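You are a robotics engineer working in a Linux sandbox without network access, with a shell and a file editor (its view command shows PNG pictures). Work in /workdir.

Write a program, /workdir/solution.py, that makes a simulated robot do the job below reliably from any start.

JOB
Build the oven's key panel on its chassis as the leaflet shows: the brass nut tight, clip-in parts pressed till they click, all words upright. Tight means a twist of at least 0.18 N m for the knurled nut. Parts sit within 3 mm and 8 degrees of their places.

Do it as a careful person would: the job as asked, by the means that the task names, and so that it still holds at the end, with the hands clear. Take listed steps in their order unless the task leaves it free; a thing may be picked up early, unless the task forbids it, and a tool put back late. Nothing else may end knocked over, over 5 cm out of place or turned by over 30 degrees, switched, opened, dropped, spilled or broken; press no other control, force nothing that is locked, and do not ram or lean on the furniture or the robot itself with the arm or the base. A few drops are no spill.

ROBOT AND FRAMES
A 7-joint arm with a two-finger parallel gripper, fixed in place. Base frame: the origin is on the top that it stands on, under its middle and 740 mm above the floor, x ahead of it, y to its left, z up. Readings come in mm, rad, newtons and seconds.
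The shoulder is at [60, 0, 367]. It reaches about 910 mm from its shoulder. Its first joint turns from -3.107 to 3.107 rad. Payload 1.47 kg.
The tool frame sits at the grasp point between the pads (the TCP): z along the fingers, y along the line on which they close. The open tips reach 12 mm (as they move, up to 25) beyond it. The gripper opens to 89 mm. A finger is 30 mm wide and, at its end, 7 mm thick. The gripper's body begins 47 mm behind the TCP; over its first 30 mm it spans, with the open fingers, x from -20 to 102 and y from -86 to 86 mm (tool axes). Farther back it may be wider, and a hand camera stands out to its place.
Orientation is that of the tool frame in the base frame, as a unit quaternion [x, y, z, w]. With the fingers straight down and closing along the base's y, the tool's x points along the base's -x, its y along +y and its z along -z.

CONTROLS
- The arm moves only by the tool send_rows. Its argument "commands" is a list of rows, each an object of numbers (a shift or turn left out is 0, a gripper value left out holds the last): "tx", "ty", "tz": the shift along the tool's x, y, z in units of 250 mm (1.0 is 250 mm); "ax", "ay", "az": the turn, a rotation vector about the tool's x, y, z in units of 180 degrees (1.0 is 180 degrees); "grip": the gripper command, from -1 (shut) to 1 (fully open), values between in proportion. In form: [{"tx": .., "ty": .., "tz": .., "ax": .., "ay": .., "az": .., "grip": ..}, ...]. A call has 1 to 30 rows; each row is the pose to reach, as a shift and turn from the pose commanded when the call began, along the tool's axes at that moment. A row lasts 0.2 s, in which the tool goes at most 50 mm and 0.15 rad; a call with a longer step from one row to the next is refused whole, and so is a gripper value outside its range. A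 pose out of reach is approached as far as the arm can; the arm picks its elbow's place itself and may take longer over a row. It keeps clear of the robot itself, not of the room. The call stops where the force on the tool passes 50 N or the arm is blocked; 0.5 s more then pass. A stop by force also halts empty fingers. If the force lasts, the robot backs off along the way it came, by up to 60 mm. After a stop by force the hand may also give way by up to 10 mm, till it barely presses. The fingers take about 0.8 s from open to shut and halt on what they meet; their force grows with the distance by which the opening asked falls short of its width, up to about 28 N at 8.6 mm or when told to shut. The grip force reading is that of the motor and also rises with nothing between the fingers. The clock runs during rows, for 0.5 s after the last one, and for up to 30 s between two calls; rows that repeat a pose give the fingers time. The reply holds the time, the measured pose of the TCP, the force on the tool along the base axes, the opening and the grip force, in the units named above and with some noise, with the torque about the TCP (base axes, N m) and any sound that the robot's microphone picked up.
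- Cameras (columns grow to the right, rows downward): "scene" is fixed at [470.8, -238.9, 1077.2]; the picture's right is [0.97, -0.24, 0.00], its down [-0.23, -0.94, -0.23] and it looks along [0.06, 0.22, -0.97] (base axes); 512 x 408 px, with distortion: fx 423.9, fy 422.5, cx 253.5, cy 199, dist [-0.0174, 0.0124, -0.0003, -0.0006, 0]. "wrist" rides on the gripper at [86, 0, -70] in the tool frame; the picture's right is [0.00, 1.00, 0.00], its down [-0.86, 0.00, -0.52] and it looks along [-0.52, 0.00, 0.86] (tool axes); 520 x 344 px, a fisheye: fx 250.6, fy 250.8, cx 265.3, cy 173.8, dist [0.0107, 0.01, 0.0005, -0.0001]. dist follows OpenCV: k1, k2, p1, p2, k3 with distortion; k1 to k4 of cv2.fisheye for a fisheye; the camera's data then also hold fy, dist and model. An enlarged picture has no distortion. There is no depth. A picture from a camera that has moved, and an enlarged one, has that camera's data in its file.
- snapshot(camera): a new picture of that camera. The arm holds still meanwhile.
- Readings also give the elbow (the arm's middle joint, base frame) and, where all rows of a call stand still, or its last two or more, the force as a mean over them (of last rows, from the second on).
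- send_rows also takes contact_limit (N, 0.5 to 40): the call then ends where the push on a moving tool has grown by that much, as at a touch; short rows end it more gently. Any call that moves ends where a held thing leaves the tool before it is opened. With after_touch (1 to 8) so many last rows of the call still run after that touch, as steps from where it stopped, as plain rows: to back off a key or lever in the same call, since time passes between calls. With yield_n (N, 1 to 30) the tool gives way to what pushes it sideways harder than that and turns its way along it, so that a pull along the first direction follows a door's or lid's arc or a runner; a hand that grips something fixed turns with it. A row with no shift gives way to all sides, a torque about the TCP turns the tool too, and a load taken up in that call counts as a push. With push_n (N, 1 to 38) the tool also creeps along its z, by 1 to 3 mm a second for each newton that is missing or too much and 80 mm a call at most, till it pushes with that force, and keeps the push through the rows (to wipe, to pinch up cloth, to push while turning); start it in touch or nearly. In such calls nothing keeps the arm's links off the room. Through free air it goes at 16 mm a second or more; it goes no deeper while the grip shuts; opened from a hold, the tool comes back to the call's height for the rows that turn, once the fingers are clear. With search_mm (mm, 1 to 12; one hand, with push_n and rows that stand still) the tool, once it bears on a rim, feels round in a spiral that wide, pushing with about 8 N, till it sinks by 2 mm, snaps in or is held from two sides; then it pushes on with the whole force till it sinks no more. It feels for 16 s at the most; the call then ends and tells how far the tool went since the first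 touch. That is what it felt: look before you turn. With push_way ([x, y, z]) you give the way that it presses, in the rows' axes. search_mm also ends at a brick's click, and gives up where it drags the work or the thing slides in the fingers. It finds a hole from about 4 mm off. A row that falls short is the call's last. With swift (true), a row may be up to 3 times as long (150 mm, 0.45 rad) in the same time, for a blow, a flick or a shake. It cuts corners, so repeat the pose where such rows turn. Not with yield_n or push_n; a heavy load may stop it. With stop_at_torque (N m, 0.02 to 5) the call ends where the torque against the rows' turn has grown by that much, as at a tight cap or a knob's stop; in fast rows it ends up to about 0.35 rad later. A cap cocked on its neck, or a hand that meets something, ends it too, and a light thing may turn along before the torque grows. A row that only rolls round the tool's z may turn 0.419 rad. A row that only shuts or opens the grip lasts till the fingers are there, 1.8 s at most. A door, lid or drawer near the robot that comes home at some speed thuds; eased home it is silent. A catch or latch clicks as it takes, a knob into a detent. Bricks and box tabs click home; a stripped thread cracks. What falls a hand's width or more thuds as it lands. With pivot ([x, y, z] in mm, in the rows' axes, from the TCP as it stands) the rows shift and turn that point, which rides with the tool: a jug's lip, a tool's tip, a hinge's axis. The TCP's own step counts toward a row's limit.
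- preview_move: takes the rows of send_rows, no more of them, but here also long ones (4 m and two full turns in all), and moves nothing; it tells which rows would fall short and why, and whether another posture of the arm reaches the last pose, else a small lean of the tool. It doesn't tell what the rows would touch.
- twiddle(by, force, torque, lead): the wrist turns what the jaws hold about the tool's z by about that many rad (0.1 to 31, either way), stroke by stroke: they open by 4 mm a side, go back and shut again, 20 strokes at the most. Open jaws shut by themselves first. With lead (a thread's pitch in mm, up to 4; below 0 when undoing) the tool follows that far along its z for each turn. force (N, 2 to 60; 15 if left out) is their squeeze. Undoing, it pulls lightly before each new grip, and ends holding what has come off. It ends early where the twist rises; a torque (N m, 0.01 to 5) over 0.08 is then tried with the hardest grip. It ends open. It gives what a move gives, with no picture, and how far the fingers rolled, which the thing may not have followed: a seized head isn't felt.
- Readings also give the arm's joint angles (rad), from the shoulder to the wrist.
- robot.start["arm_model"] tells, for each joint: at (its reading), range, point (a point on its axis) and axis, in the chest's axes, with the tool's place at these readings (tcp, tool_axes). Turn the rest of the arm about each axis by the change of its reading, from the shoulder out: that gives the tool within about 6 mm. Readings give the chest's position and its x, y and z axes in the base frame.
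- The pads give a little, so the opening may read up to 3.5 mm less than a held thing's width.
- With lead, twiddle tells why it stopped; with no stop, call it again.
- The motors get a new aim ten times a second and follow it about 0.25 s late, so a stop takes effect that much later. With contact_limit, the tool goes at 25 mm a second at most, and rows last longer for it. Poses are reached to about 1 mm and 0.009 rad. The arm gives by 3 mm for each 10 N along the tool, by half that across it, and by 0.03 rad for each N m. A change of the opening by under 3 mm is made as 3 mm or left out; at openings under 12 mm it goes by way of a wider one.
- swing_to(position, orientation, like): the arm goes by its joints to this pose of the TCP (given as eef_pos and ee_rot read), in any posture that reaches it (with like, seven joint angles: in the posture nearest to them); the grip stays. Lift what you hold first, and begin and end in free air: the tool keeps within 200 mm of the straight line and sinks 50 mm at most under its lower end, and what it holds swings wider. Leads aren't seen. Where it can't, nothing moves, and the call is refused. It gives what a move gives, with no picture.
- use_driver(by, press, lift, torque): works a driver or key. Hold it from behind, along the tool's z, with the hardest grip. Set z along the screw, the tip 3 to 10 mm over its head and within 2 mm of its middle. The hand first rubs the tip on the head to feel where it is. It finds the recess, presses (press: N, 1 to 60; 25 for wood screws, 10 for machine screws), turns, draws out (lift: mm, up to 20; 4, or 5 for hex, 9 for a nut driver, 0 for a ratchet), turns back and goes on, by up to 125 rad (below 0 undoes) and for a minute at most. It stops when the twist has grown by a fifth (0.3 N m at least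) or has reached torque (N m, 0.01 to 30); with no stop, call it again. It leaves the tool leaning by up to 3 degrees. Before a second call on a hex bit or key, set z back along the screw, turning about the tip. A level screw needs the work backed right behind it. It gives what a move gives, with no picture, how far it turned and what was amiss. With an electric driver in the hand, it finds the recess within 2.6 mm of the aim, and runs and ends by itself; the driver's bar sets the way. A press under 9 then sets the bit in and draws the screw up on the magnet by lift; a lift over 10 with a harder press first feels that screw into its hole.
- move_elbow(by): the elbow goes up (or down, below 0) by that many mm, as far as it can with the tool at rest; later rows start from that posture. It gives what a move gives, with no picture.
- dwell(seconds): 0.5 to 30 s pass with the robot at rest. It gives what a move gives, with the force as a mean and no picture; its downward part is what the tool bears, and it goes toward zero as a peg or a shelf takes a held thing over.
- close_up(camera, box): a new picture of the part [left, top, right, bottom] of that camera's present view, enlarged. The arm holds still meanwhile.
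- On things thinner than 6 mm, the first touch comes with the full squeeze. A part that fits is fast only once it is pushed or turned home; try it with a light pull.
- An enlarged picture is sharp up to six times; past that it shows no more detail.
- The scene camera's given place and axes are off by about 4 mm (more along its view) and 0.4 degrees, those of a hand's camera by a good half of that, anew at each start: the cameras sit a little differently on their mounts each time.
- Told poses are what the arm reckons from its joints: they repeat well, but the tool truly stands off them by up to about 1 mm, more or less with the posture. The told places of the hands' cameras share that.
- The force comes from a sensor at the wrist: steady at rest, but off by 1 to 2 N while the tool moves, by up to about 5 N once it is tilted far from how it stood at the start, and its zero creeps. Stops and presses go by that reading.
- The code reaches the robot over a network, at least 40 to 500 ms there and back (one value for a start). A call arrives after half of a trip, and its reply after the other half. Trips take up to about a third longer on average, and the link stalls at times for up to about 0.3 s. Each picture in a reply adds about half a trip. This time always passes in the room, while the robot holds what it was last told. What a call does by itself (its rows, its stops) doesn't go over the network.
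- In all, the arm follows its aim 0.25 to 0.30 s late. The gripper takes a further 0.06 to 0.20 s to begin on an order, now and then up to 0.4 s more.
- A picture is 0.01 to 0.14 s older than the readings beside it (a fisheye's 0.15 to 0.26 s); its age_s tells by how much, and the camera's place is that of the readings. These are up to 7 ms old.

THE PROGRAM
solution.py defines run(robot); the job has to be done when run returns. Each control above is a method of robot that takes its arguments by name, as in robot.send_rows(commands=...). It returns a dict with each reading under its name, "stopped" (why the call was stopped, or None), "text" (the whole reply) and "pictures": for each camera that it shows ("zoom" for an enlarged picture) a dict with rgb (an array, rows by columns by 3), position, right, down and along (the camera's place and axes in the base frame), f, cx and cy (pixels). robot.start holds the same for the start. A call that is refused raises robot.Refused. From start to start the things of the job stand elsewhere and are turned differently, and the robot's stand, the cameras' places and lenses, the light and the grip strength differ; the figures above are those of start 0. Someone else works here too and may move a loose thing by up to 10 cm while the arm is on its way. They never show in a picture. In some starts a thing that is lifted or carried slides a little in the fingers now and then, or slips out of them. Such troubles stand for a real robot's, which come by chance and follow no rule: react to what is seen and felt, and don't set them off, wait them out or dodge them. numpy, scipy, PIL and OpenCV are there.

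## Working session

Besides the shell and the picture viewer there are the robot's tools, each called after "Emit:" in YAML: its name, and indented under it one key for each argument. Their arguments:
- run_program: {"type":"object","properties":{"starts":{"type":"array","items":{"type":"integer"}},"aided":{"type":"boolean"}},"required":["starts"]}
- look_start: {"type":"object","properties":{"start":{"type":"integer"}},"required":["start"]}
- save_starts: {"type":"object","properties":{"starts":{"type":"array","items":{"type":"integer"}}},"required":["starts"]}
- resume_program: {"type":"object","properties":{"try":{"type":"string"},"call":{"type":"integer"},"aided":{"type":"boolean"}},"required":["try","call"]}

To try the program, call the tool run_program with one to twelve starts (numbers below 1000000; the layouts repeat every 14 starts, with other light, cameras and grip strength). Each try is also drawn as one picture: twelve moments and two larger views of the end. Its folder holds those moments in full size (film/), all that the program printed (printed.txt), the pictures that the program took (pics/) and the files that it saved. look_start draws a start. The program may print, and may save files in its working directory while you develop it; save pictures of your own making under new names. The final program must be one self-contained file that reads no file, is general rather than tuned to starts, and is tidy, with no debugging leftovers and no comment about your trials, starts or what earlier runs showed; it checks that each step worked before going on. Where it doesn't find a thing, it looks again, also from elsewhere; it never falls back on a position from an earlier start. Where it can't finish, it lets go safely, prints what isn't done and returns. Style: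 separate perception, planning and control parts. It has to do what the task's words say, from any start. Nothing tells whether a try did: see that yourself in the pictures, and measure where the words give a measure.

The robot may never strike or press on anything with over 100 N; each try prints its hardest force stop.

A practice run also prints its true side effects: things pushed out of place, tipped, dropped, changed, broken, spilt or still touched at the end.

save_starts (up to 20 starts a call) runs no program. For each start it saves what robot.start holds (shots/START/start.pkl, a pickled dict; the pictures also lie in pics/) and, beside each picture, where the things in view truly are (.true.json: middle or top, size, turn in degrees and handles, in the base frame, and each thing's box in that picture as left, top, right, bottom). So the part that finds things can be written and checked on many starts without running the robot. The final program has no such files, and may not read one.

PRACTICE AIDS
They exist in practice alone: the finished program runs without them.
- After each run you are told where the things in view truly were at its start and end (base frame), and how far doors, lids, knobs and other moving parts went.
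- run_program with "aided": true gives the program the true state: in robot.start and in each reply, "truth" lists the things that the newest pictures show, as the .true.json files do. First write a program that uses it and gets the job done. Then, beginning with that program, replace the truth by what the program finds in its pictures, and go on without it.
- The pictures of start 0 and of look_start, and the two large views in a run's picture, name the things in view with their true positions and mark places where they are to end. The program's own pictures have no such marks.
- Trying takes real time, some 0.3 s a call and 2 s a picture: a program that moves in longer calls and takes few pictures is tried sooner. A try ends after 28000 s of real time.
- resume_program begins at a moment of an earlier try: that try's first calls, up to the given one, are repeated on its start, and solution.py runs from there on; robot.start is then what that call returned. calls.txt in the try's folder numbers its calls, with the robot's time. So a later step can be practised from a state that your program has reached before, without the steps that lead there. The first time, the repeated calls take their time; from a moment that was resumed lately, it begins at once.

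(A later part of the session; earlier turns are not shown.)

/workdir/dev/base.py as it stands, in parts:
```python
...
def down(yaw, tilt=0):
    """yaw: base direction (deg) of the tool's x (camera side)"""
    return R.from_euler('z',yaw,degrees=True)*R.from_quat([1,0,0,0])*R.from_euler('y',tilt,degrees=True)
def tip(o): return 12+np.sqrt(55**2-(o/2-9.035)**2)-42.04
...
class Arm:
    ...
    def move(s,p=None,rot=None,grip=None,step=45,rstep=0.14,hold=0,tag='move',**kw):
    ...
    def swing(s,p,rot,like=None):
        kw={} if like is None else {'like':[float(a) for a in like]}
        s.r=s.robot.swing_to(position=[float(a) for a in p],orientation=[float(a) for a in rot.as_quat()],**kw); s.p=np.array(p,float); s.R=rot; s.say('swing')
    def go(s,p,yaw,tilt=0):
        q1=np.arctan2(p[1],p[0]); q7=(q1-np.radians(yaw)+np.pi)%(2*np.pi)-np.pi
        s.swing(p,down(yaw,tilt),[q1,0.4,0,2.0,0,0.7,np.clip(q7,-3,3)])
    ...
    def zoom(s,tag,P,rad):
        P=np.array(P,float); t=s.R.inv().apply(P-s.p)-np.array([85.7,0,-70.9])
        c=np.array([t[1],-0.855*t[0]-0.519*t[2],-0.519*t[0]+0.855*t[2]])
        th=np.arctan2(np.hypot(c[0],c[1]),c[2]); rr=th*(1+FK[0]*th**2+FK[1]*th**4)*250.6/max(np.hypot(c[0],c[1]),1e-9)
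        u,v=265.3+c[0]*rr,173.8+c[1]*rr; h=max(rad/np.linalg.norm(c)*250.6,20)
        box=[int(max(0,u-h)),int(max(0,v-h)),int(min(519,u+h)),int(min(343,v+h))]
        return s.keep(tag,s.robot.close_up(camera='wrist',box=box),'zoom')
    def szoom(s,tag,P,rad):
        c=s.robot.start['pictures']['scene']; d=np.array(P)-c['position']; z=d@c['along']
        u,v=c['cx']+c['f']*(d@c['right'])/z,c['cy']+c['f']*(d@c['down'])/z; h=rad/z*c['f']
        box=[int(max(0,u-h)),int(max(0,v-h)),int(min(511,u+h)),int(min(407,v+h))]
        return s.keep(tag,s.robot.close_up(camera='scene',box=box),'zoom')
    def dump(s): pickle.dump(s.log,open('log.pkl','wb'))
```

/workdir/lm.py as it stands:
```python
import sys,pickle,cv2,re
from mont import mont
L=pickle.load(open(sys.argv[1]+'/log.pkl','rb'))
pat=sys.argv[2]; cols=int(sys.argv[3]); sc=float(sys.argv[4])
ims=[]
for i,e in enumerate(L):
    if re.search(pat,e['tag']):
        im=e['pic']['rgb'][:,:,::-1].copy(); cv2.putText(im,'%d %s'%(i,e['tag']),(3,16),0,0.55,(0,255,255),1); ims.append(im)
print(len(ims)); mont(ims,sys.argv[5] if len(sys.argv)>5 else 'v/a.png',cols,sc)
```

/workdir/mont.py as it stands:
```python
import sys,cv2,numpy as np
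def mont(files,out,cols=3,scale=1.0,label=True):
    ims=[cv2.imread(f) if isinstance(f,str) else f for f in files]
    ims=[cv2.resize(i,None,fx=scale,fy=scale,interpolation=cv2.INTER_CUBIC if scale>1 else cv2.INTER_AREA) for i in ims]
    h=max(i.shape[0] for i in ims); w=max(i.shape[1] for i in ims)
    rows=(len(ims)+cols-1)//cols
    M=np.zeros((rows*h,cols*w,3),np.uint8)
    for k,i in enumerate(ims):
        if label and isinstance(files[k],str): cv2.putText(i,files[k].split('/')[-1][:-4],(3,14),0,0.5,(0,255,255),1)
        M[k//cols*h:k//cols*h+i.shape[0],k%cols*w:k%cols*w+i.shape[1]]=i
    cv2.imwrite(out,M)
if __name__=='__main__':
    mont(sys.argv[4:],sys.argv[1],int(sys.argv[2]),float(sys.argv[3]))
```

View /workdir/v/a.png

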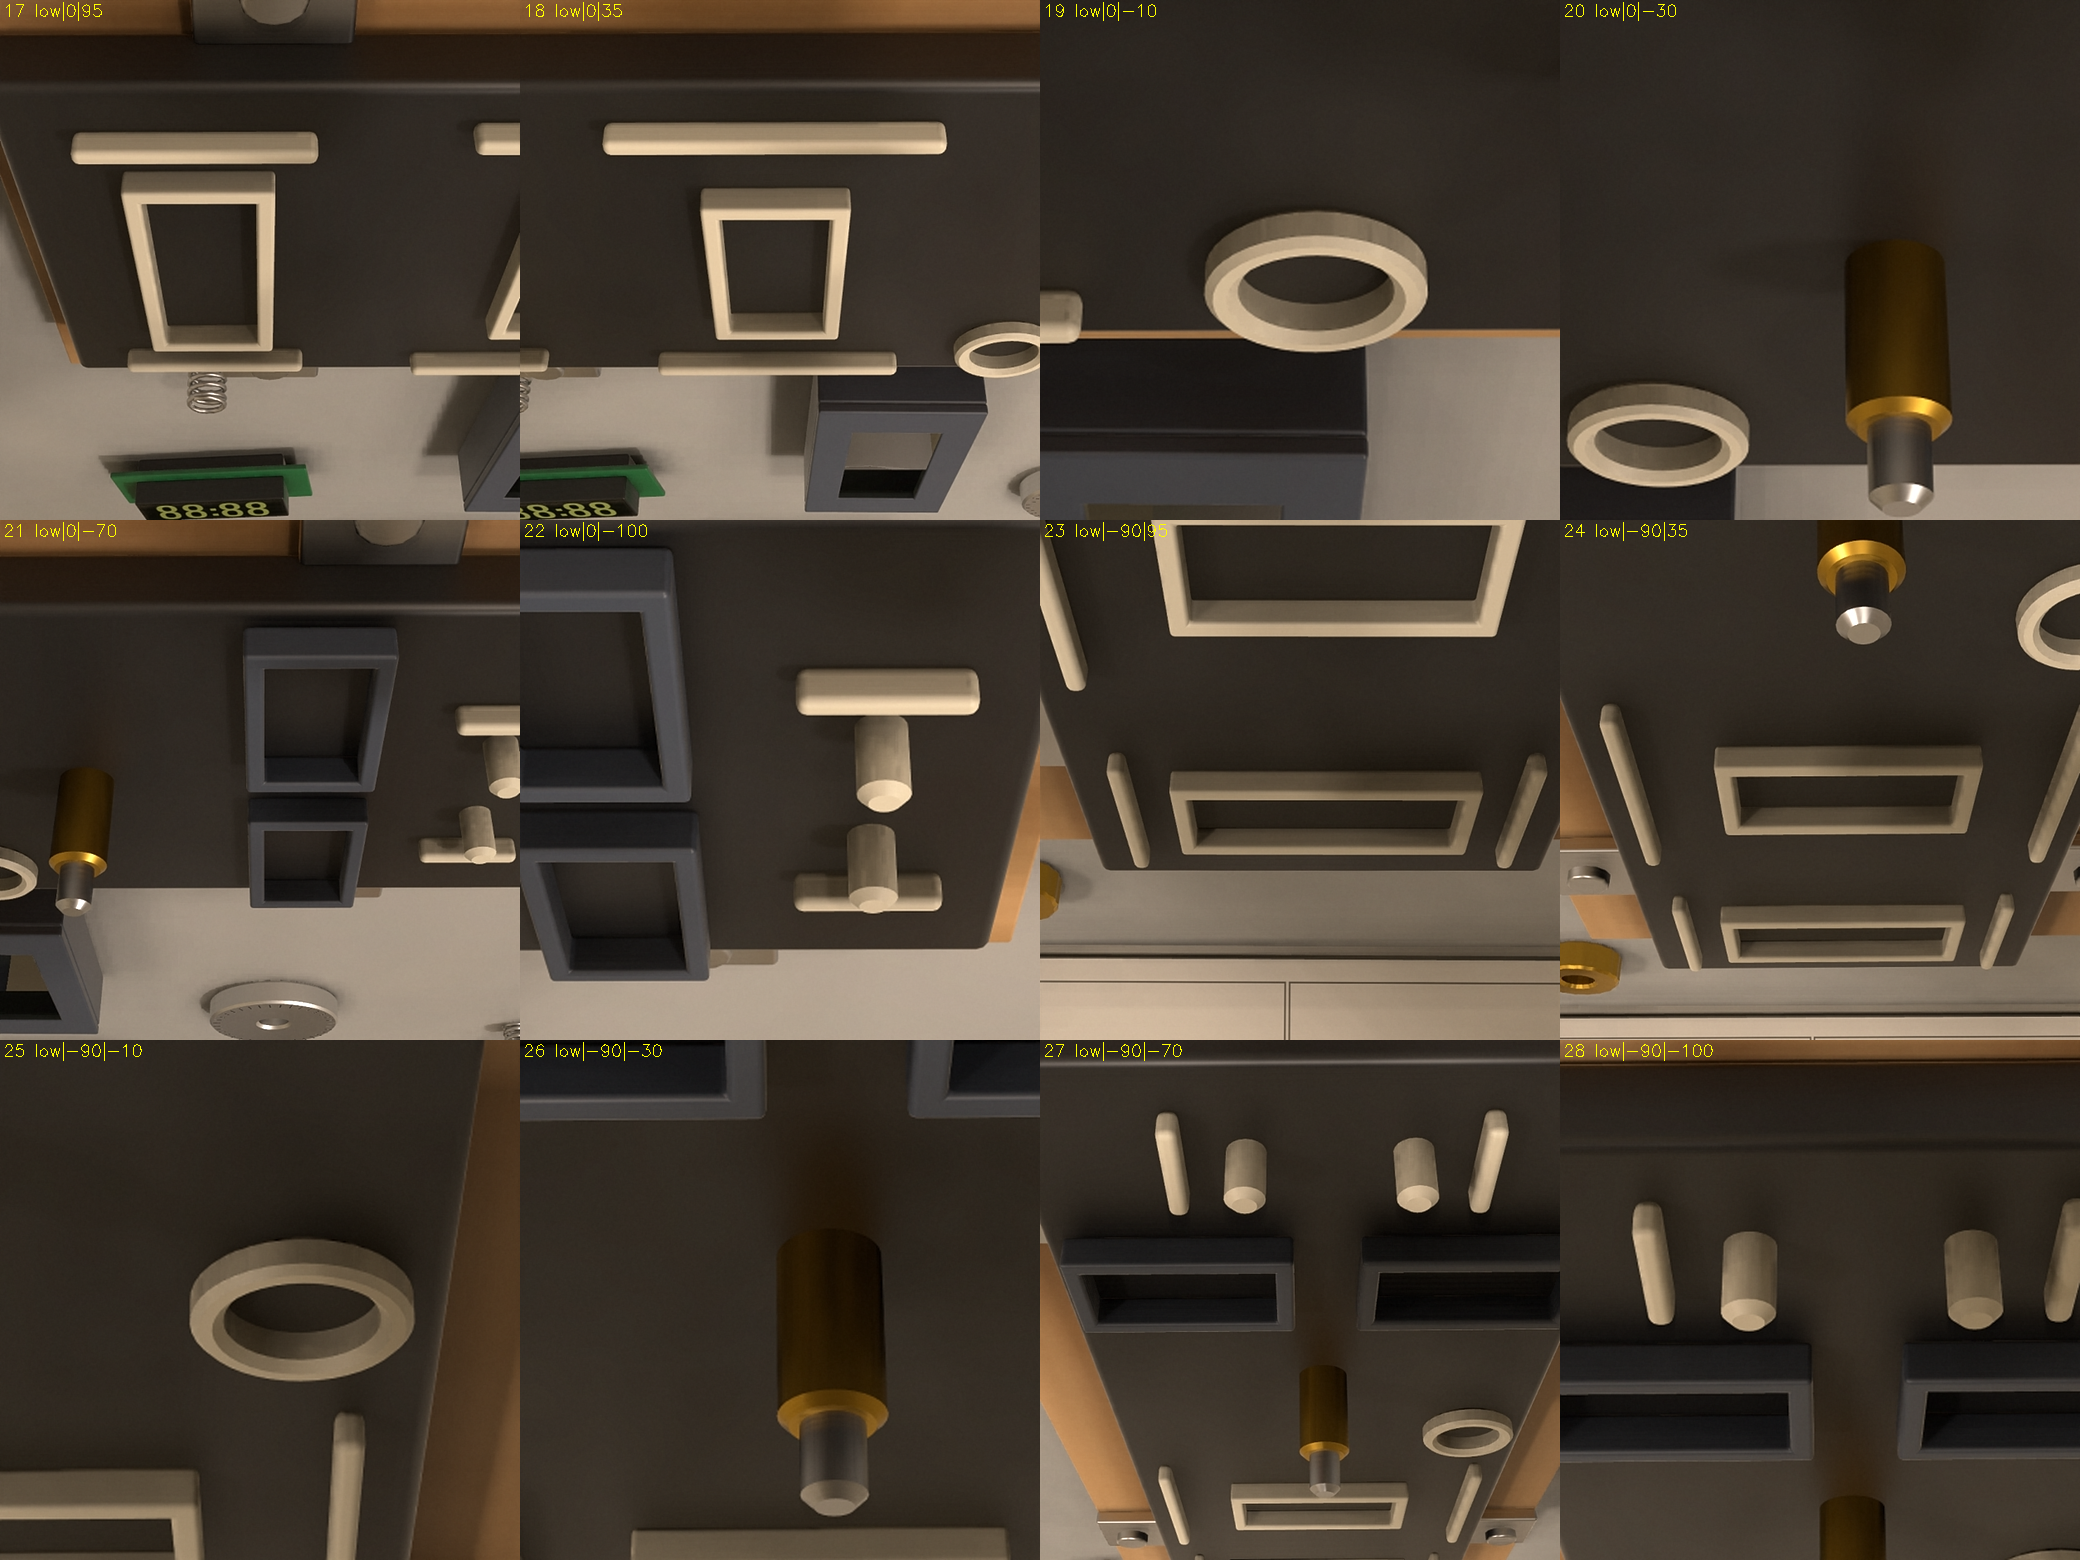

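View /workdir/v/b.png

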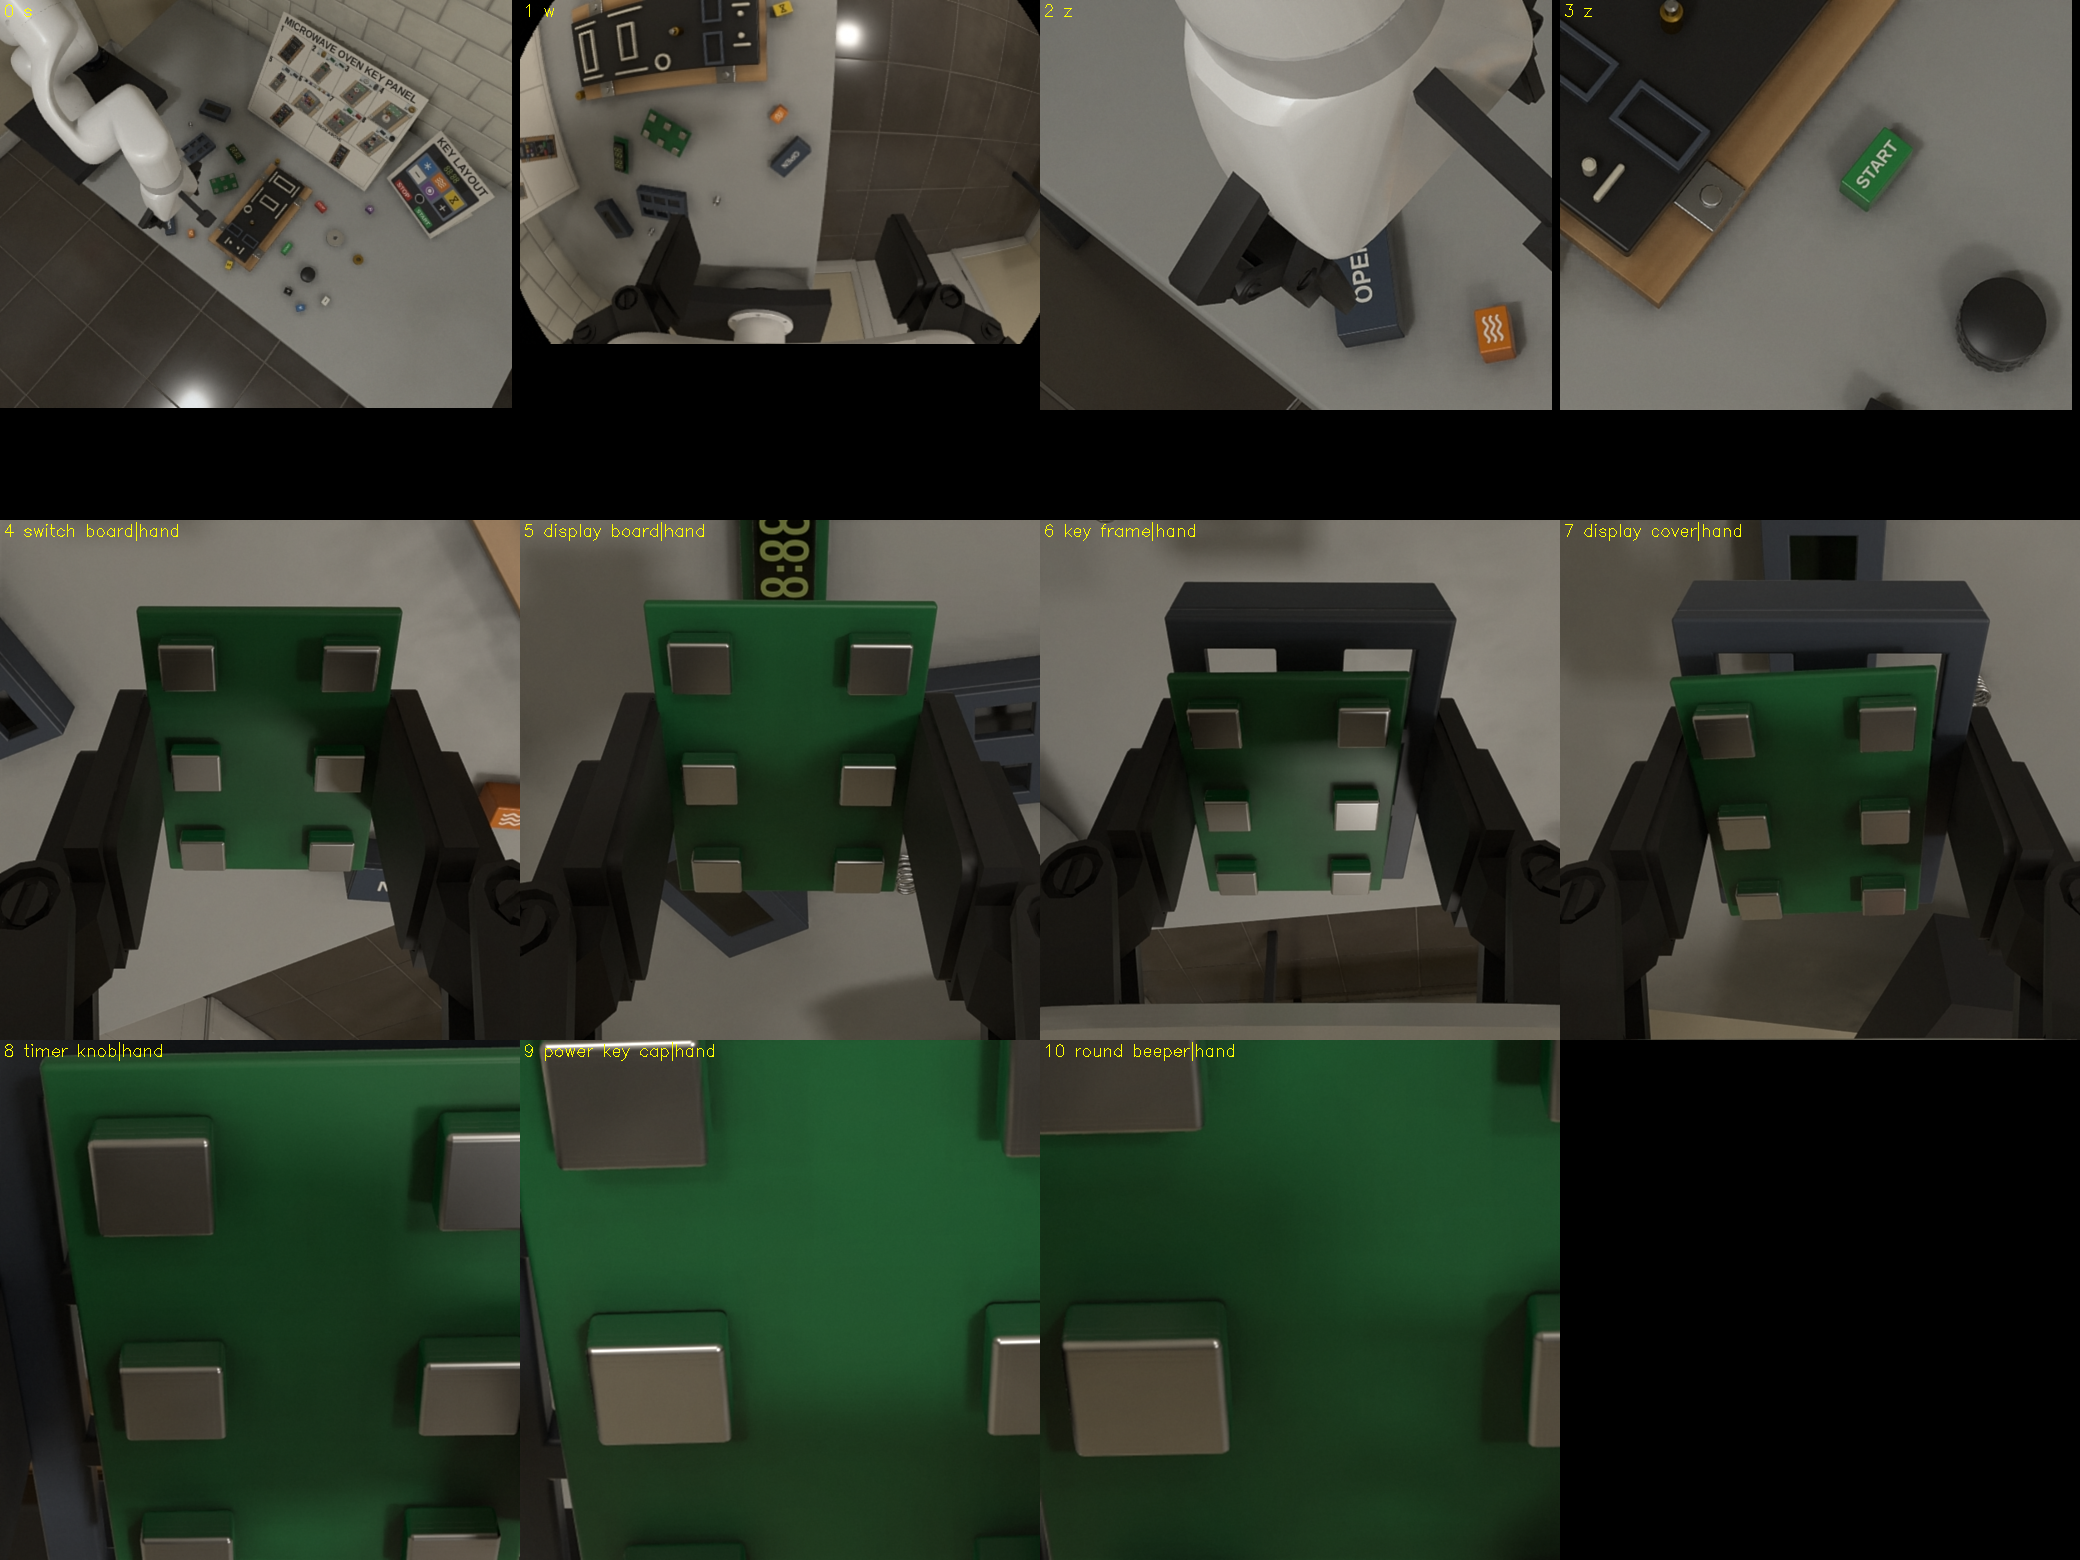

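```bash
cd /workdir; python3 - <<'EOF'
import pickle,cv2,numpy as np
d=pickle.load(open('shots/13/start.pkl','rb'))
c=d['pictures']['wrist']
xs,ys=np.meshgrid(np.arange(100,700,0.5),np.arange(350,-250,-0.5))
P=np.dstack([xs,ys,np.full_like(xs,18)])
def proj(c,P):
    D=P-c['position']; x,y,z=D@c['right'],D@c['down'],D@c['along']
    if c.get('model')=='fisheye':
        r=np.hypot(x,y); th=np.arctan2(r,z); k=c['dist']; t=th*(1+k[0]*th**2+k[1]*th**4+k[2]*th**6+k[3]*th**8)/r
        return c['cx']+c['f']*x*t,c['cy']+c['fy']*y*t
    return c['cx']+c['f']*x/z,c['cy']+c['f']*y/z
c=d['pictures']['scene']
u,v=proj(c,P)
im=cv2.remap(c['rgb'][:,:,::-1],u.astype('f4'),v.astype('f4'),cv2.INTER_CUBIC)
for x in range(100,700,50): cv2.line(im,(2*(x-100),0),(2*(x-100),1200),(0,255,255),1); cv2.putText(im,str(x),(2*(x-100),12),0,.5,(0,255,255))
for y in range(-250,350,50): cv2.line(im,(0,2*(350-y)),(1200,2*(350-y)),(0,255,255),1); cv2.putText(im,str(y),(0,2*(350-y)),0,.5,(0,255,255))
cv2.imwrite('v/a.png',im)
EOF
```

```text
(no output)
```

View /workdir/v/a.png

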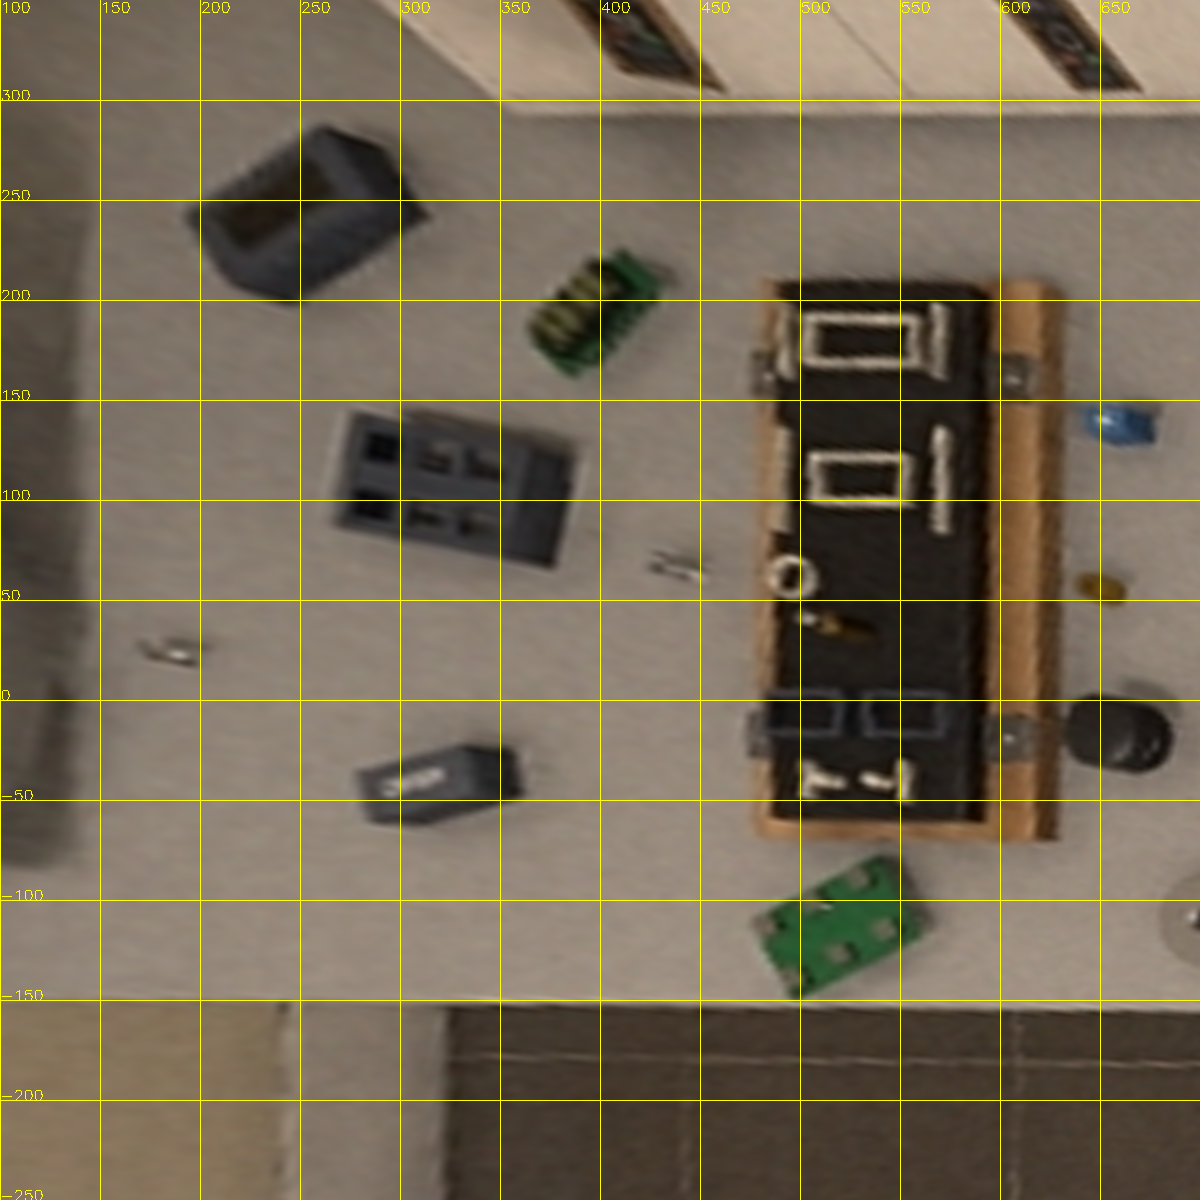

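```bash
cd /workdir; cat > dev/e3.py <<'EOF'
def run(robot):
    a=Arm(robot)
    try:
        a.go([450,-50,250],0)
        a.truth['open']=dict(centre=[314,-52,10],size=[54,27,20],yaw=14)
        for name in ['open','switch board','display board','key frame','display cover','timer knob','thaw key cap','round beeper']:
            t=a.truth[name]; print(t)
            c=np.array(t['centre']); w=t['size'][1]; h=t['size'][2]
            yaw=(t['yaw']+90)%180-90
            if name in ('timer knob','round beeper'): yaw=90
            a.go(np.r_[c[:2],90],yaw); a.move(grip=w+16,hold=3)
            if name=='open': a.zoom('open',c,40)
            z=max(h-10,2)+tip(w)
            a.move(np.r_[c[:2],z],contact_limit=10,step=10)
            a.move(grip=0,hold=3,tag='shut'); a.move(np.r_[c[:2],120]); 
            a.zoom(name+'|hand',a.p-[0,0,z-h/2],max(t['size'][:2])*.5+12)
            j=a.r['joint angles']; p=a.p.copy(); rot=a.R
            S=np.array([800,-40,380.])
            a.go([560,-40,300],0)
            for k,(tl,ro) in enumerate([(60,0),(80,0),(125,0)]):
                a.move(S,down(-10,tl),hold=4)
                if k==0: continue
                a.szoom(name+'|under',S+a.R.apply([0,0,1])*(z-h/2),60)
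            a.move([560,-40,300],down(0))
            a.swing(p,rot,j); a.move(np.r_[c[:2],z+10]); a.move(np.r_[c[:2],z+0.5],contact_limit=5,step=5); a.move(grip=w+12,hold=3); a.move(np.r_[c[:2],120])
    finally: a.dump()
EOF
cat dev/base.py dev/e3.py > solution.py
```

```text
(no output)
```

Emit:
run_program:
  starts: [13]
  aided: true

```text
start 13: the program ran to its end; ended at 254 s after 146 calls; force stops 0; side effects: none; picture: runs/008_start13/film.png
truly, at the start (base frame, mm): scale ring middle [701.0, -116.0, 4.0], turned 91.0 degrees; coil spring middle [181.0, 13.0, 7.0], turned -69.0 degrees; coil spring middle [432.0, 59.0, 7.0], turned 102.0 degrees; display board middle [392.0, 186.0, 8.0], turned 48.0 degrees; display cover middle [250.0, 232.0, 10.0], turned 34.0 degrees; switch board middle [516.0, -122.0, 6.0], turned -152.0 degrees; key frame middle [325.0, 95.0, 9.0], turned -10.0 degrees; thaw key cap middle [657.0, 133.0, 8.0], turned -175.0 degrees; power key cap middle [742.0, 180.0, 8.0], turned 87.0 degrees; timer key cap middle [726.0, 9.0, 8.0], turned -152.0 degrees; minus key cap middle [878.0, 32.0, 8.0], turned -31.0 degrees; plate key cap middle [811.0, 33.0, 8.0], turned -106.0 degrees; plus key cap middle [738.0, -31.0, 8.0], turned -15.0 degrees; round beeper middle [647.0, 50.0, 7.0], turned 60.0 degrees; knurled nut middle [843.0, 179.0, 5.0], turned -66.0 degrees; timer knob middle [660.0, -23.0, 11.0], turned -78.0 degrees
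truly, at the end (base frame, mm): scale ring middle [701.0, -116.0, 4.0], turned 91.0 degrees; coil spring middle [181.0, 13.0, 7.0], turned -69.0 degrees; coil spring middle [432.0, 59.0, 7.0], turned 102.0 degrees; display board middle [391.0, 186.0, 8.0], turned 48.0 degrees; display cover middle [248.0, 230.0, 10.0], turned 34.0 degrees; switch board middle [510.0, -123.0, 6.0], turned -152.0 degrees; key frame middle [320.0, 95.0, 9.0], turned -10.0 degrees; thaw key cap middle [658.0, 133.0, 8.0], turned -175.0 degrees; power key cap middle [742.0, 180.0, 8.0], turned 87.0 degrees; timer key cap middle [726.0, 9.0, 8.0], turned -152.0 degrees; minus key cap middle [878.0, 32.0, 8.0], turned -31.0 degrees; plate key cap middle [811.0, 33.0, 8.0], turned -106.0 degrees; plus key cap middle [738.0, -31.0, 8.0], turned -15.0 degrees; round beeper middle [646.0, 50.0, 7.0], turned 59.0 degrees; knurled nut middle [843.0, 179.0, 5.0], turned -66.0 degrees; timer knob middle [659.0, -27.0, 11.0], turned -75.0 degrees
 60.0, 'tilt': 0, 'foot_top_z': [0.0, 13.0]}
swing          t=224.7 p=[647.1, 49.7, 90.0] err=[ 0.1 -0.3  0. ] rerr=[-0.2  0.   0. ] F=[-0.2, 0.2, 0.3] T=[-0.03, -0.04, -0.01] o=26.0 g=0.0 None []
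move           t=226.2 p=[647.1, 49.7, 90.0] err=[ 0.1 -0.3  0. ] rerr=[-0.2  0.   0. ] F=[-0.5, 0.2, 0.2] T=[-0.03, -0.07, 0.0] o=30.0 g=0.1 None ['mean force: [-0.4, 0.18, 0.27]']
move           t=229.3 p=[647.2, 50.0, 29.8] err=[0.2 0.  1.9] rerr=[-0.2  0.   0. ] F=[-2.0, 0.0, 4.1] T=[-0.04, 0.09, 0.01] o=30.4 g=1.4 None []
shut           t=231.1 p=[647.3, 49.9, 28.3] err=[ 0.3 -0.1  0.4] rerr=[-0.2  0.   0. ] F=[0.3, 0.1, 1.4] T=[-0.01, -0.05, 0.0] o=14.1 g=28.3 None ['mean force: [-0.4, 0.07, 2.04]']
move           t=232.3 p=[646.5, 49.8, 119.4] err=[-0.5 -0.2 -0.6] rerr=[-0.1  0.2  0. ] F=[0.0, -0.1, -0.1] T=[0.01, 0.0, 0.0] o=14.1 g=27.9 None []
swing          t=234.9 p=[559.7, -40.2, 299.9] err=[-0.3 -0.2 -0.1] rerr=[0.3 0.2 0.2] F=[-0.6, 0.1, 0.1] T=[-0.01, -0.08, -0.01] o=14.1 g=27.3 None []
move           t=237.9 p=[799.9, -40.3, 380.4] err=[-0.1 -0.3  0.4] rerr=[-0.1  0.1  0. ] F=[-0.3, -0.1, 0.0] T=[0.0, 0.02, 0.01] o=14.1 g=27.3 None ['mean force: [0.0, -0.2, 0.27]']
move           t=239.9 p=[800.1, -40.0, 380.2] err=[0.1 0.  0.2] rerr=[-0.1  0.2 -0.2] F=[-0.2, 0.0, -0.1] T=[-0.01, 0.03, -0.02] o=14.1 g=28.1 None ['mean force: [-0.52, -0.06, 0.11]']
move           t=242.7 p=[800.2, -40.4, 380.3] err=[ 0.2 -0.4  0.3] rerr=[ 0.1 -0.1 -0. ] F=[-0.2, 0.2, -0.3] T=[0.04, 0.04, -0.03] o=14.1 g=27.2 None ['mean force: [-0.19, 0.11, -0.07]']
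move           t=246.9 p=[559.0, -40.4, 300.2] err=[-1.  -0.4  0.2] rerr=[-0.2 -0.1 -0.1] F=[-0.3, 0.2, 0.1] T=[-0.04, -0.06, 0.0] o=13.7 g=27.8 None []
swing          t=249.3 p=[646.8, 50.2, 119.8] err=[-0.2  0.2 -0.2] rerr=[0.1 0.1 0.2] F=[-0.3, 0.0, 0.0] T=[0.0, -0.04, 0.0] o=13.7 g=27.9 None []
move           t=250.3 p=[647.7, 49.7, 37.5] err=[ 0.7 -0.3 -0.4] rerr=[0.1 0.1 0. ] F=[0.0, 0.0, 0.2] T=[-0.01, 0.0, 0.0] o=13.7 g=27.7 None []
move           t=251.4 p=[647.5, 49.6, 28.7] err=[ 0.5 -0.4  0.3] rerr=[0.1 0.1 0. ] F=[-0.2, -0.1, 0.5] T=[-0.02, -0.06, 0.0] o=13.7 g=28.1 None []
move           t=253.0 p=[647.3, 49.7, 28.8] err=[ 0.3 -0.3  0.4] rerr=[ 0.2 -0.   0. ] F=[1.9, -0.6, -0.1] T=[-0.02, -0.08, 0.02] o=25.3 g=0.1 None ['mean force: [1.18, -0.11, -0.14]']
move           t=254.4 p=[646.9, 50.2, 120.4] err=[-0.1  0.2  0.4] rerr=[ 0.2 -0.   0. ] F=[-0.3, 0.2, 0.1] T=[-0.04, -0.04, -0.01] o=25.6 g=0.0 None []
```

```bash
cd /workdir; grep -i 'shut\|reach\|Error' runs/008_start13/printed.txt | cut -c1-300; python3 lm.py runs/008_start13 'under' 4 1;  python3 lm.py runs/008_start13 'hand|open$' 3 1 v/b.png
```

```text
shut           t=11.8 p=[314.0, -51.7, 34.9] err=[0.  0.3 0.1] rerr=[-0.2  0.1 -0.2] F=[-0.1, -0.1, 0.2] T=[0.01, -0.01, 0.0] o=0.0 g=22.5 None ['mean force: [-0.03, -0.16, 0.14]']
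shut           t=42.9 p=[516.3, -121.7, 24.9] err=[ 0.3  0.3 -0.1] rerr=[-0.2  0.2 -0.2] F=[-0.2, 0.0, 0.0] T=[0.01, -0.02, -0.01] o=46.7 g=27.4 None ['mean force: [-0.15, 0.01, 0.0]']
shut           t=72.9 p=[392.2, 186.1, 30.4] err=[ 0.2  0.1 -0.3] rerr=[ 0.1  0.2 -0.1] F=[-0.1, -0.1, 0.4] T=[0.01, 0.01, -0.01] o=27.9 g=27.8 None ['mean force: [-0.02, -0.05, 0.38]']
shut           t=103.9 p=[324.8, 95.3, 29.1] err=[-0.2  0.3 -0.1] rerr=[-0.1  0.   0. ] F=[-0.1, 0.1, -0.1] T=[-0.02, -0.02, -0.01] o=58.0 g=27.2 None ['mean force: [-0.12, 0.1, 0.12]']
shut           t=134.6 p=[249.7, 232.1, 33.6] err=[-0.3  0.1  0.2] rerr=[-0.1 -0.   0.2] F=[-0.1, 0.1, 0.6] T=[-0.02, 0.0, 0.0] o=44.1 g=27.6 None ['mean force: [-0.12, 0.05, 0.47]']
shut           t=166.1 p=[659.8, -23.2, 35.2] err=[-0.2 -0.2  0.1] rerr=[-0.2  0.   0.1] F=[-0.4, 0.1, 0.2] T=[-0.02, -0.06, 0.0] o=35.9 g=27.9 None ['mean force: [-0.31, 0.06, 0.19]']
shut           t=200.7 p=[656.6, 132.7, 30.8] err=[-0.4 -0.3 -0.1] rerr=[ 0.1 -0.1  0. ] F=[-0.1, 0.2, 0.3] T=[-0.02, -0.01, 0.0] o=14.1 g=27.7 None ['mean force: [-0.11, 0.13, 0.21]']
shut           t=231.1 p=[647.3, 49.9, 28.3] err=[ 0.3 -0.1  0.4] rerr=[-0.2  0.   0. ] F=[0.3, 0.1, 1.4] T=[-0.01, -0.05, 0.0] o=14.1 g=28.3 None ['mean force: [-0.4, 0.07, 2.04]']
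16
9
```

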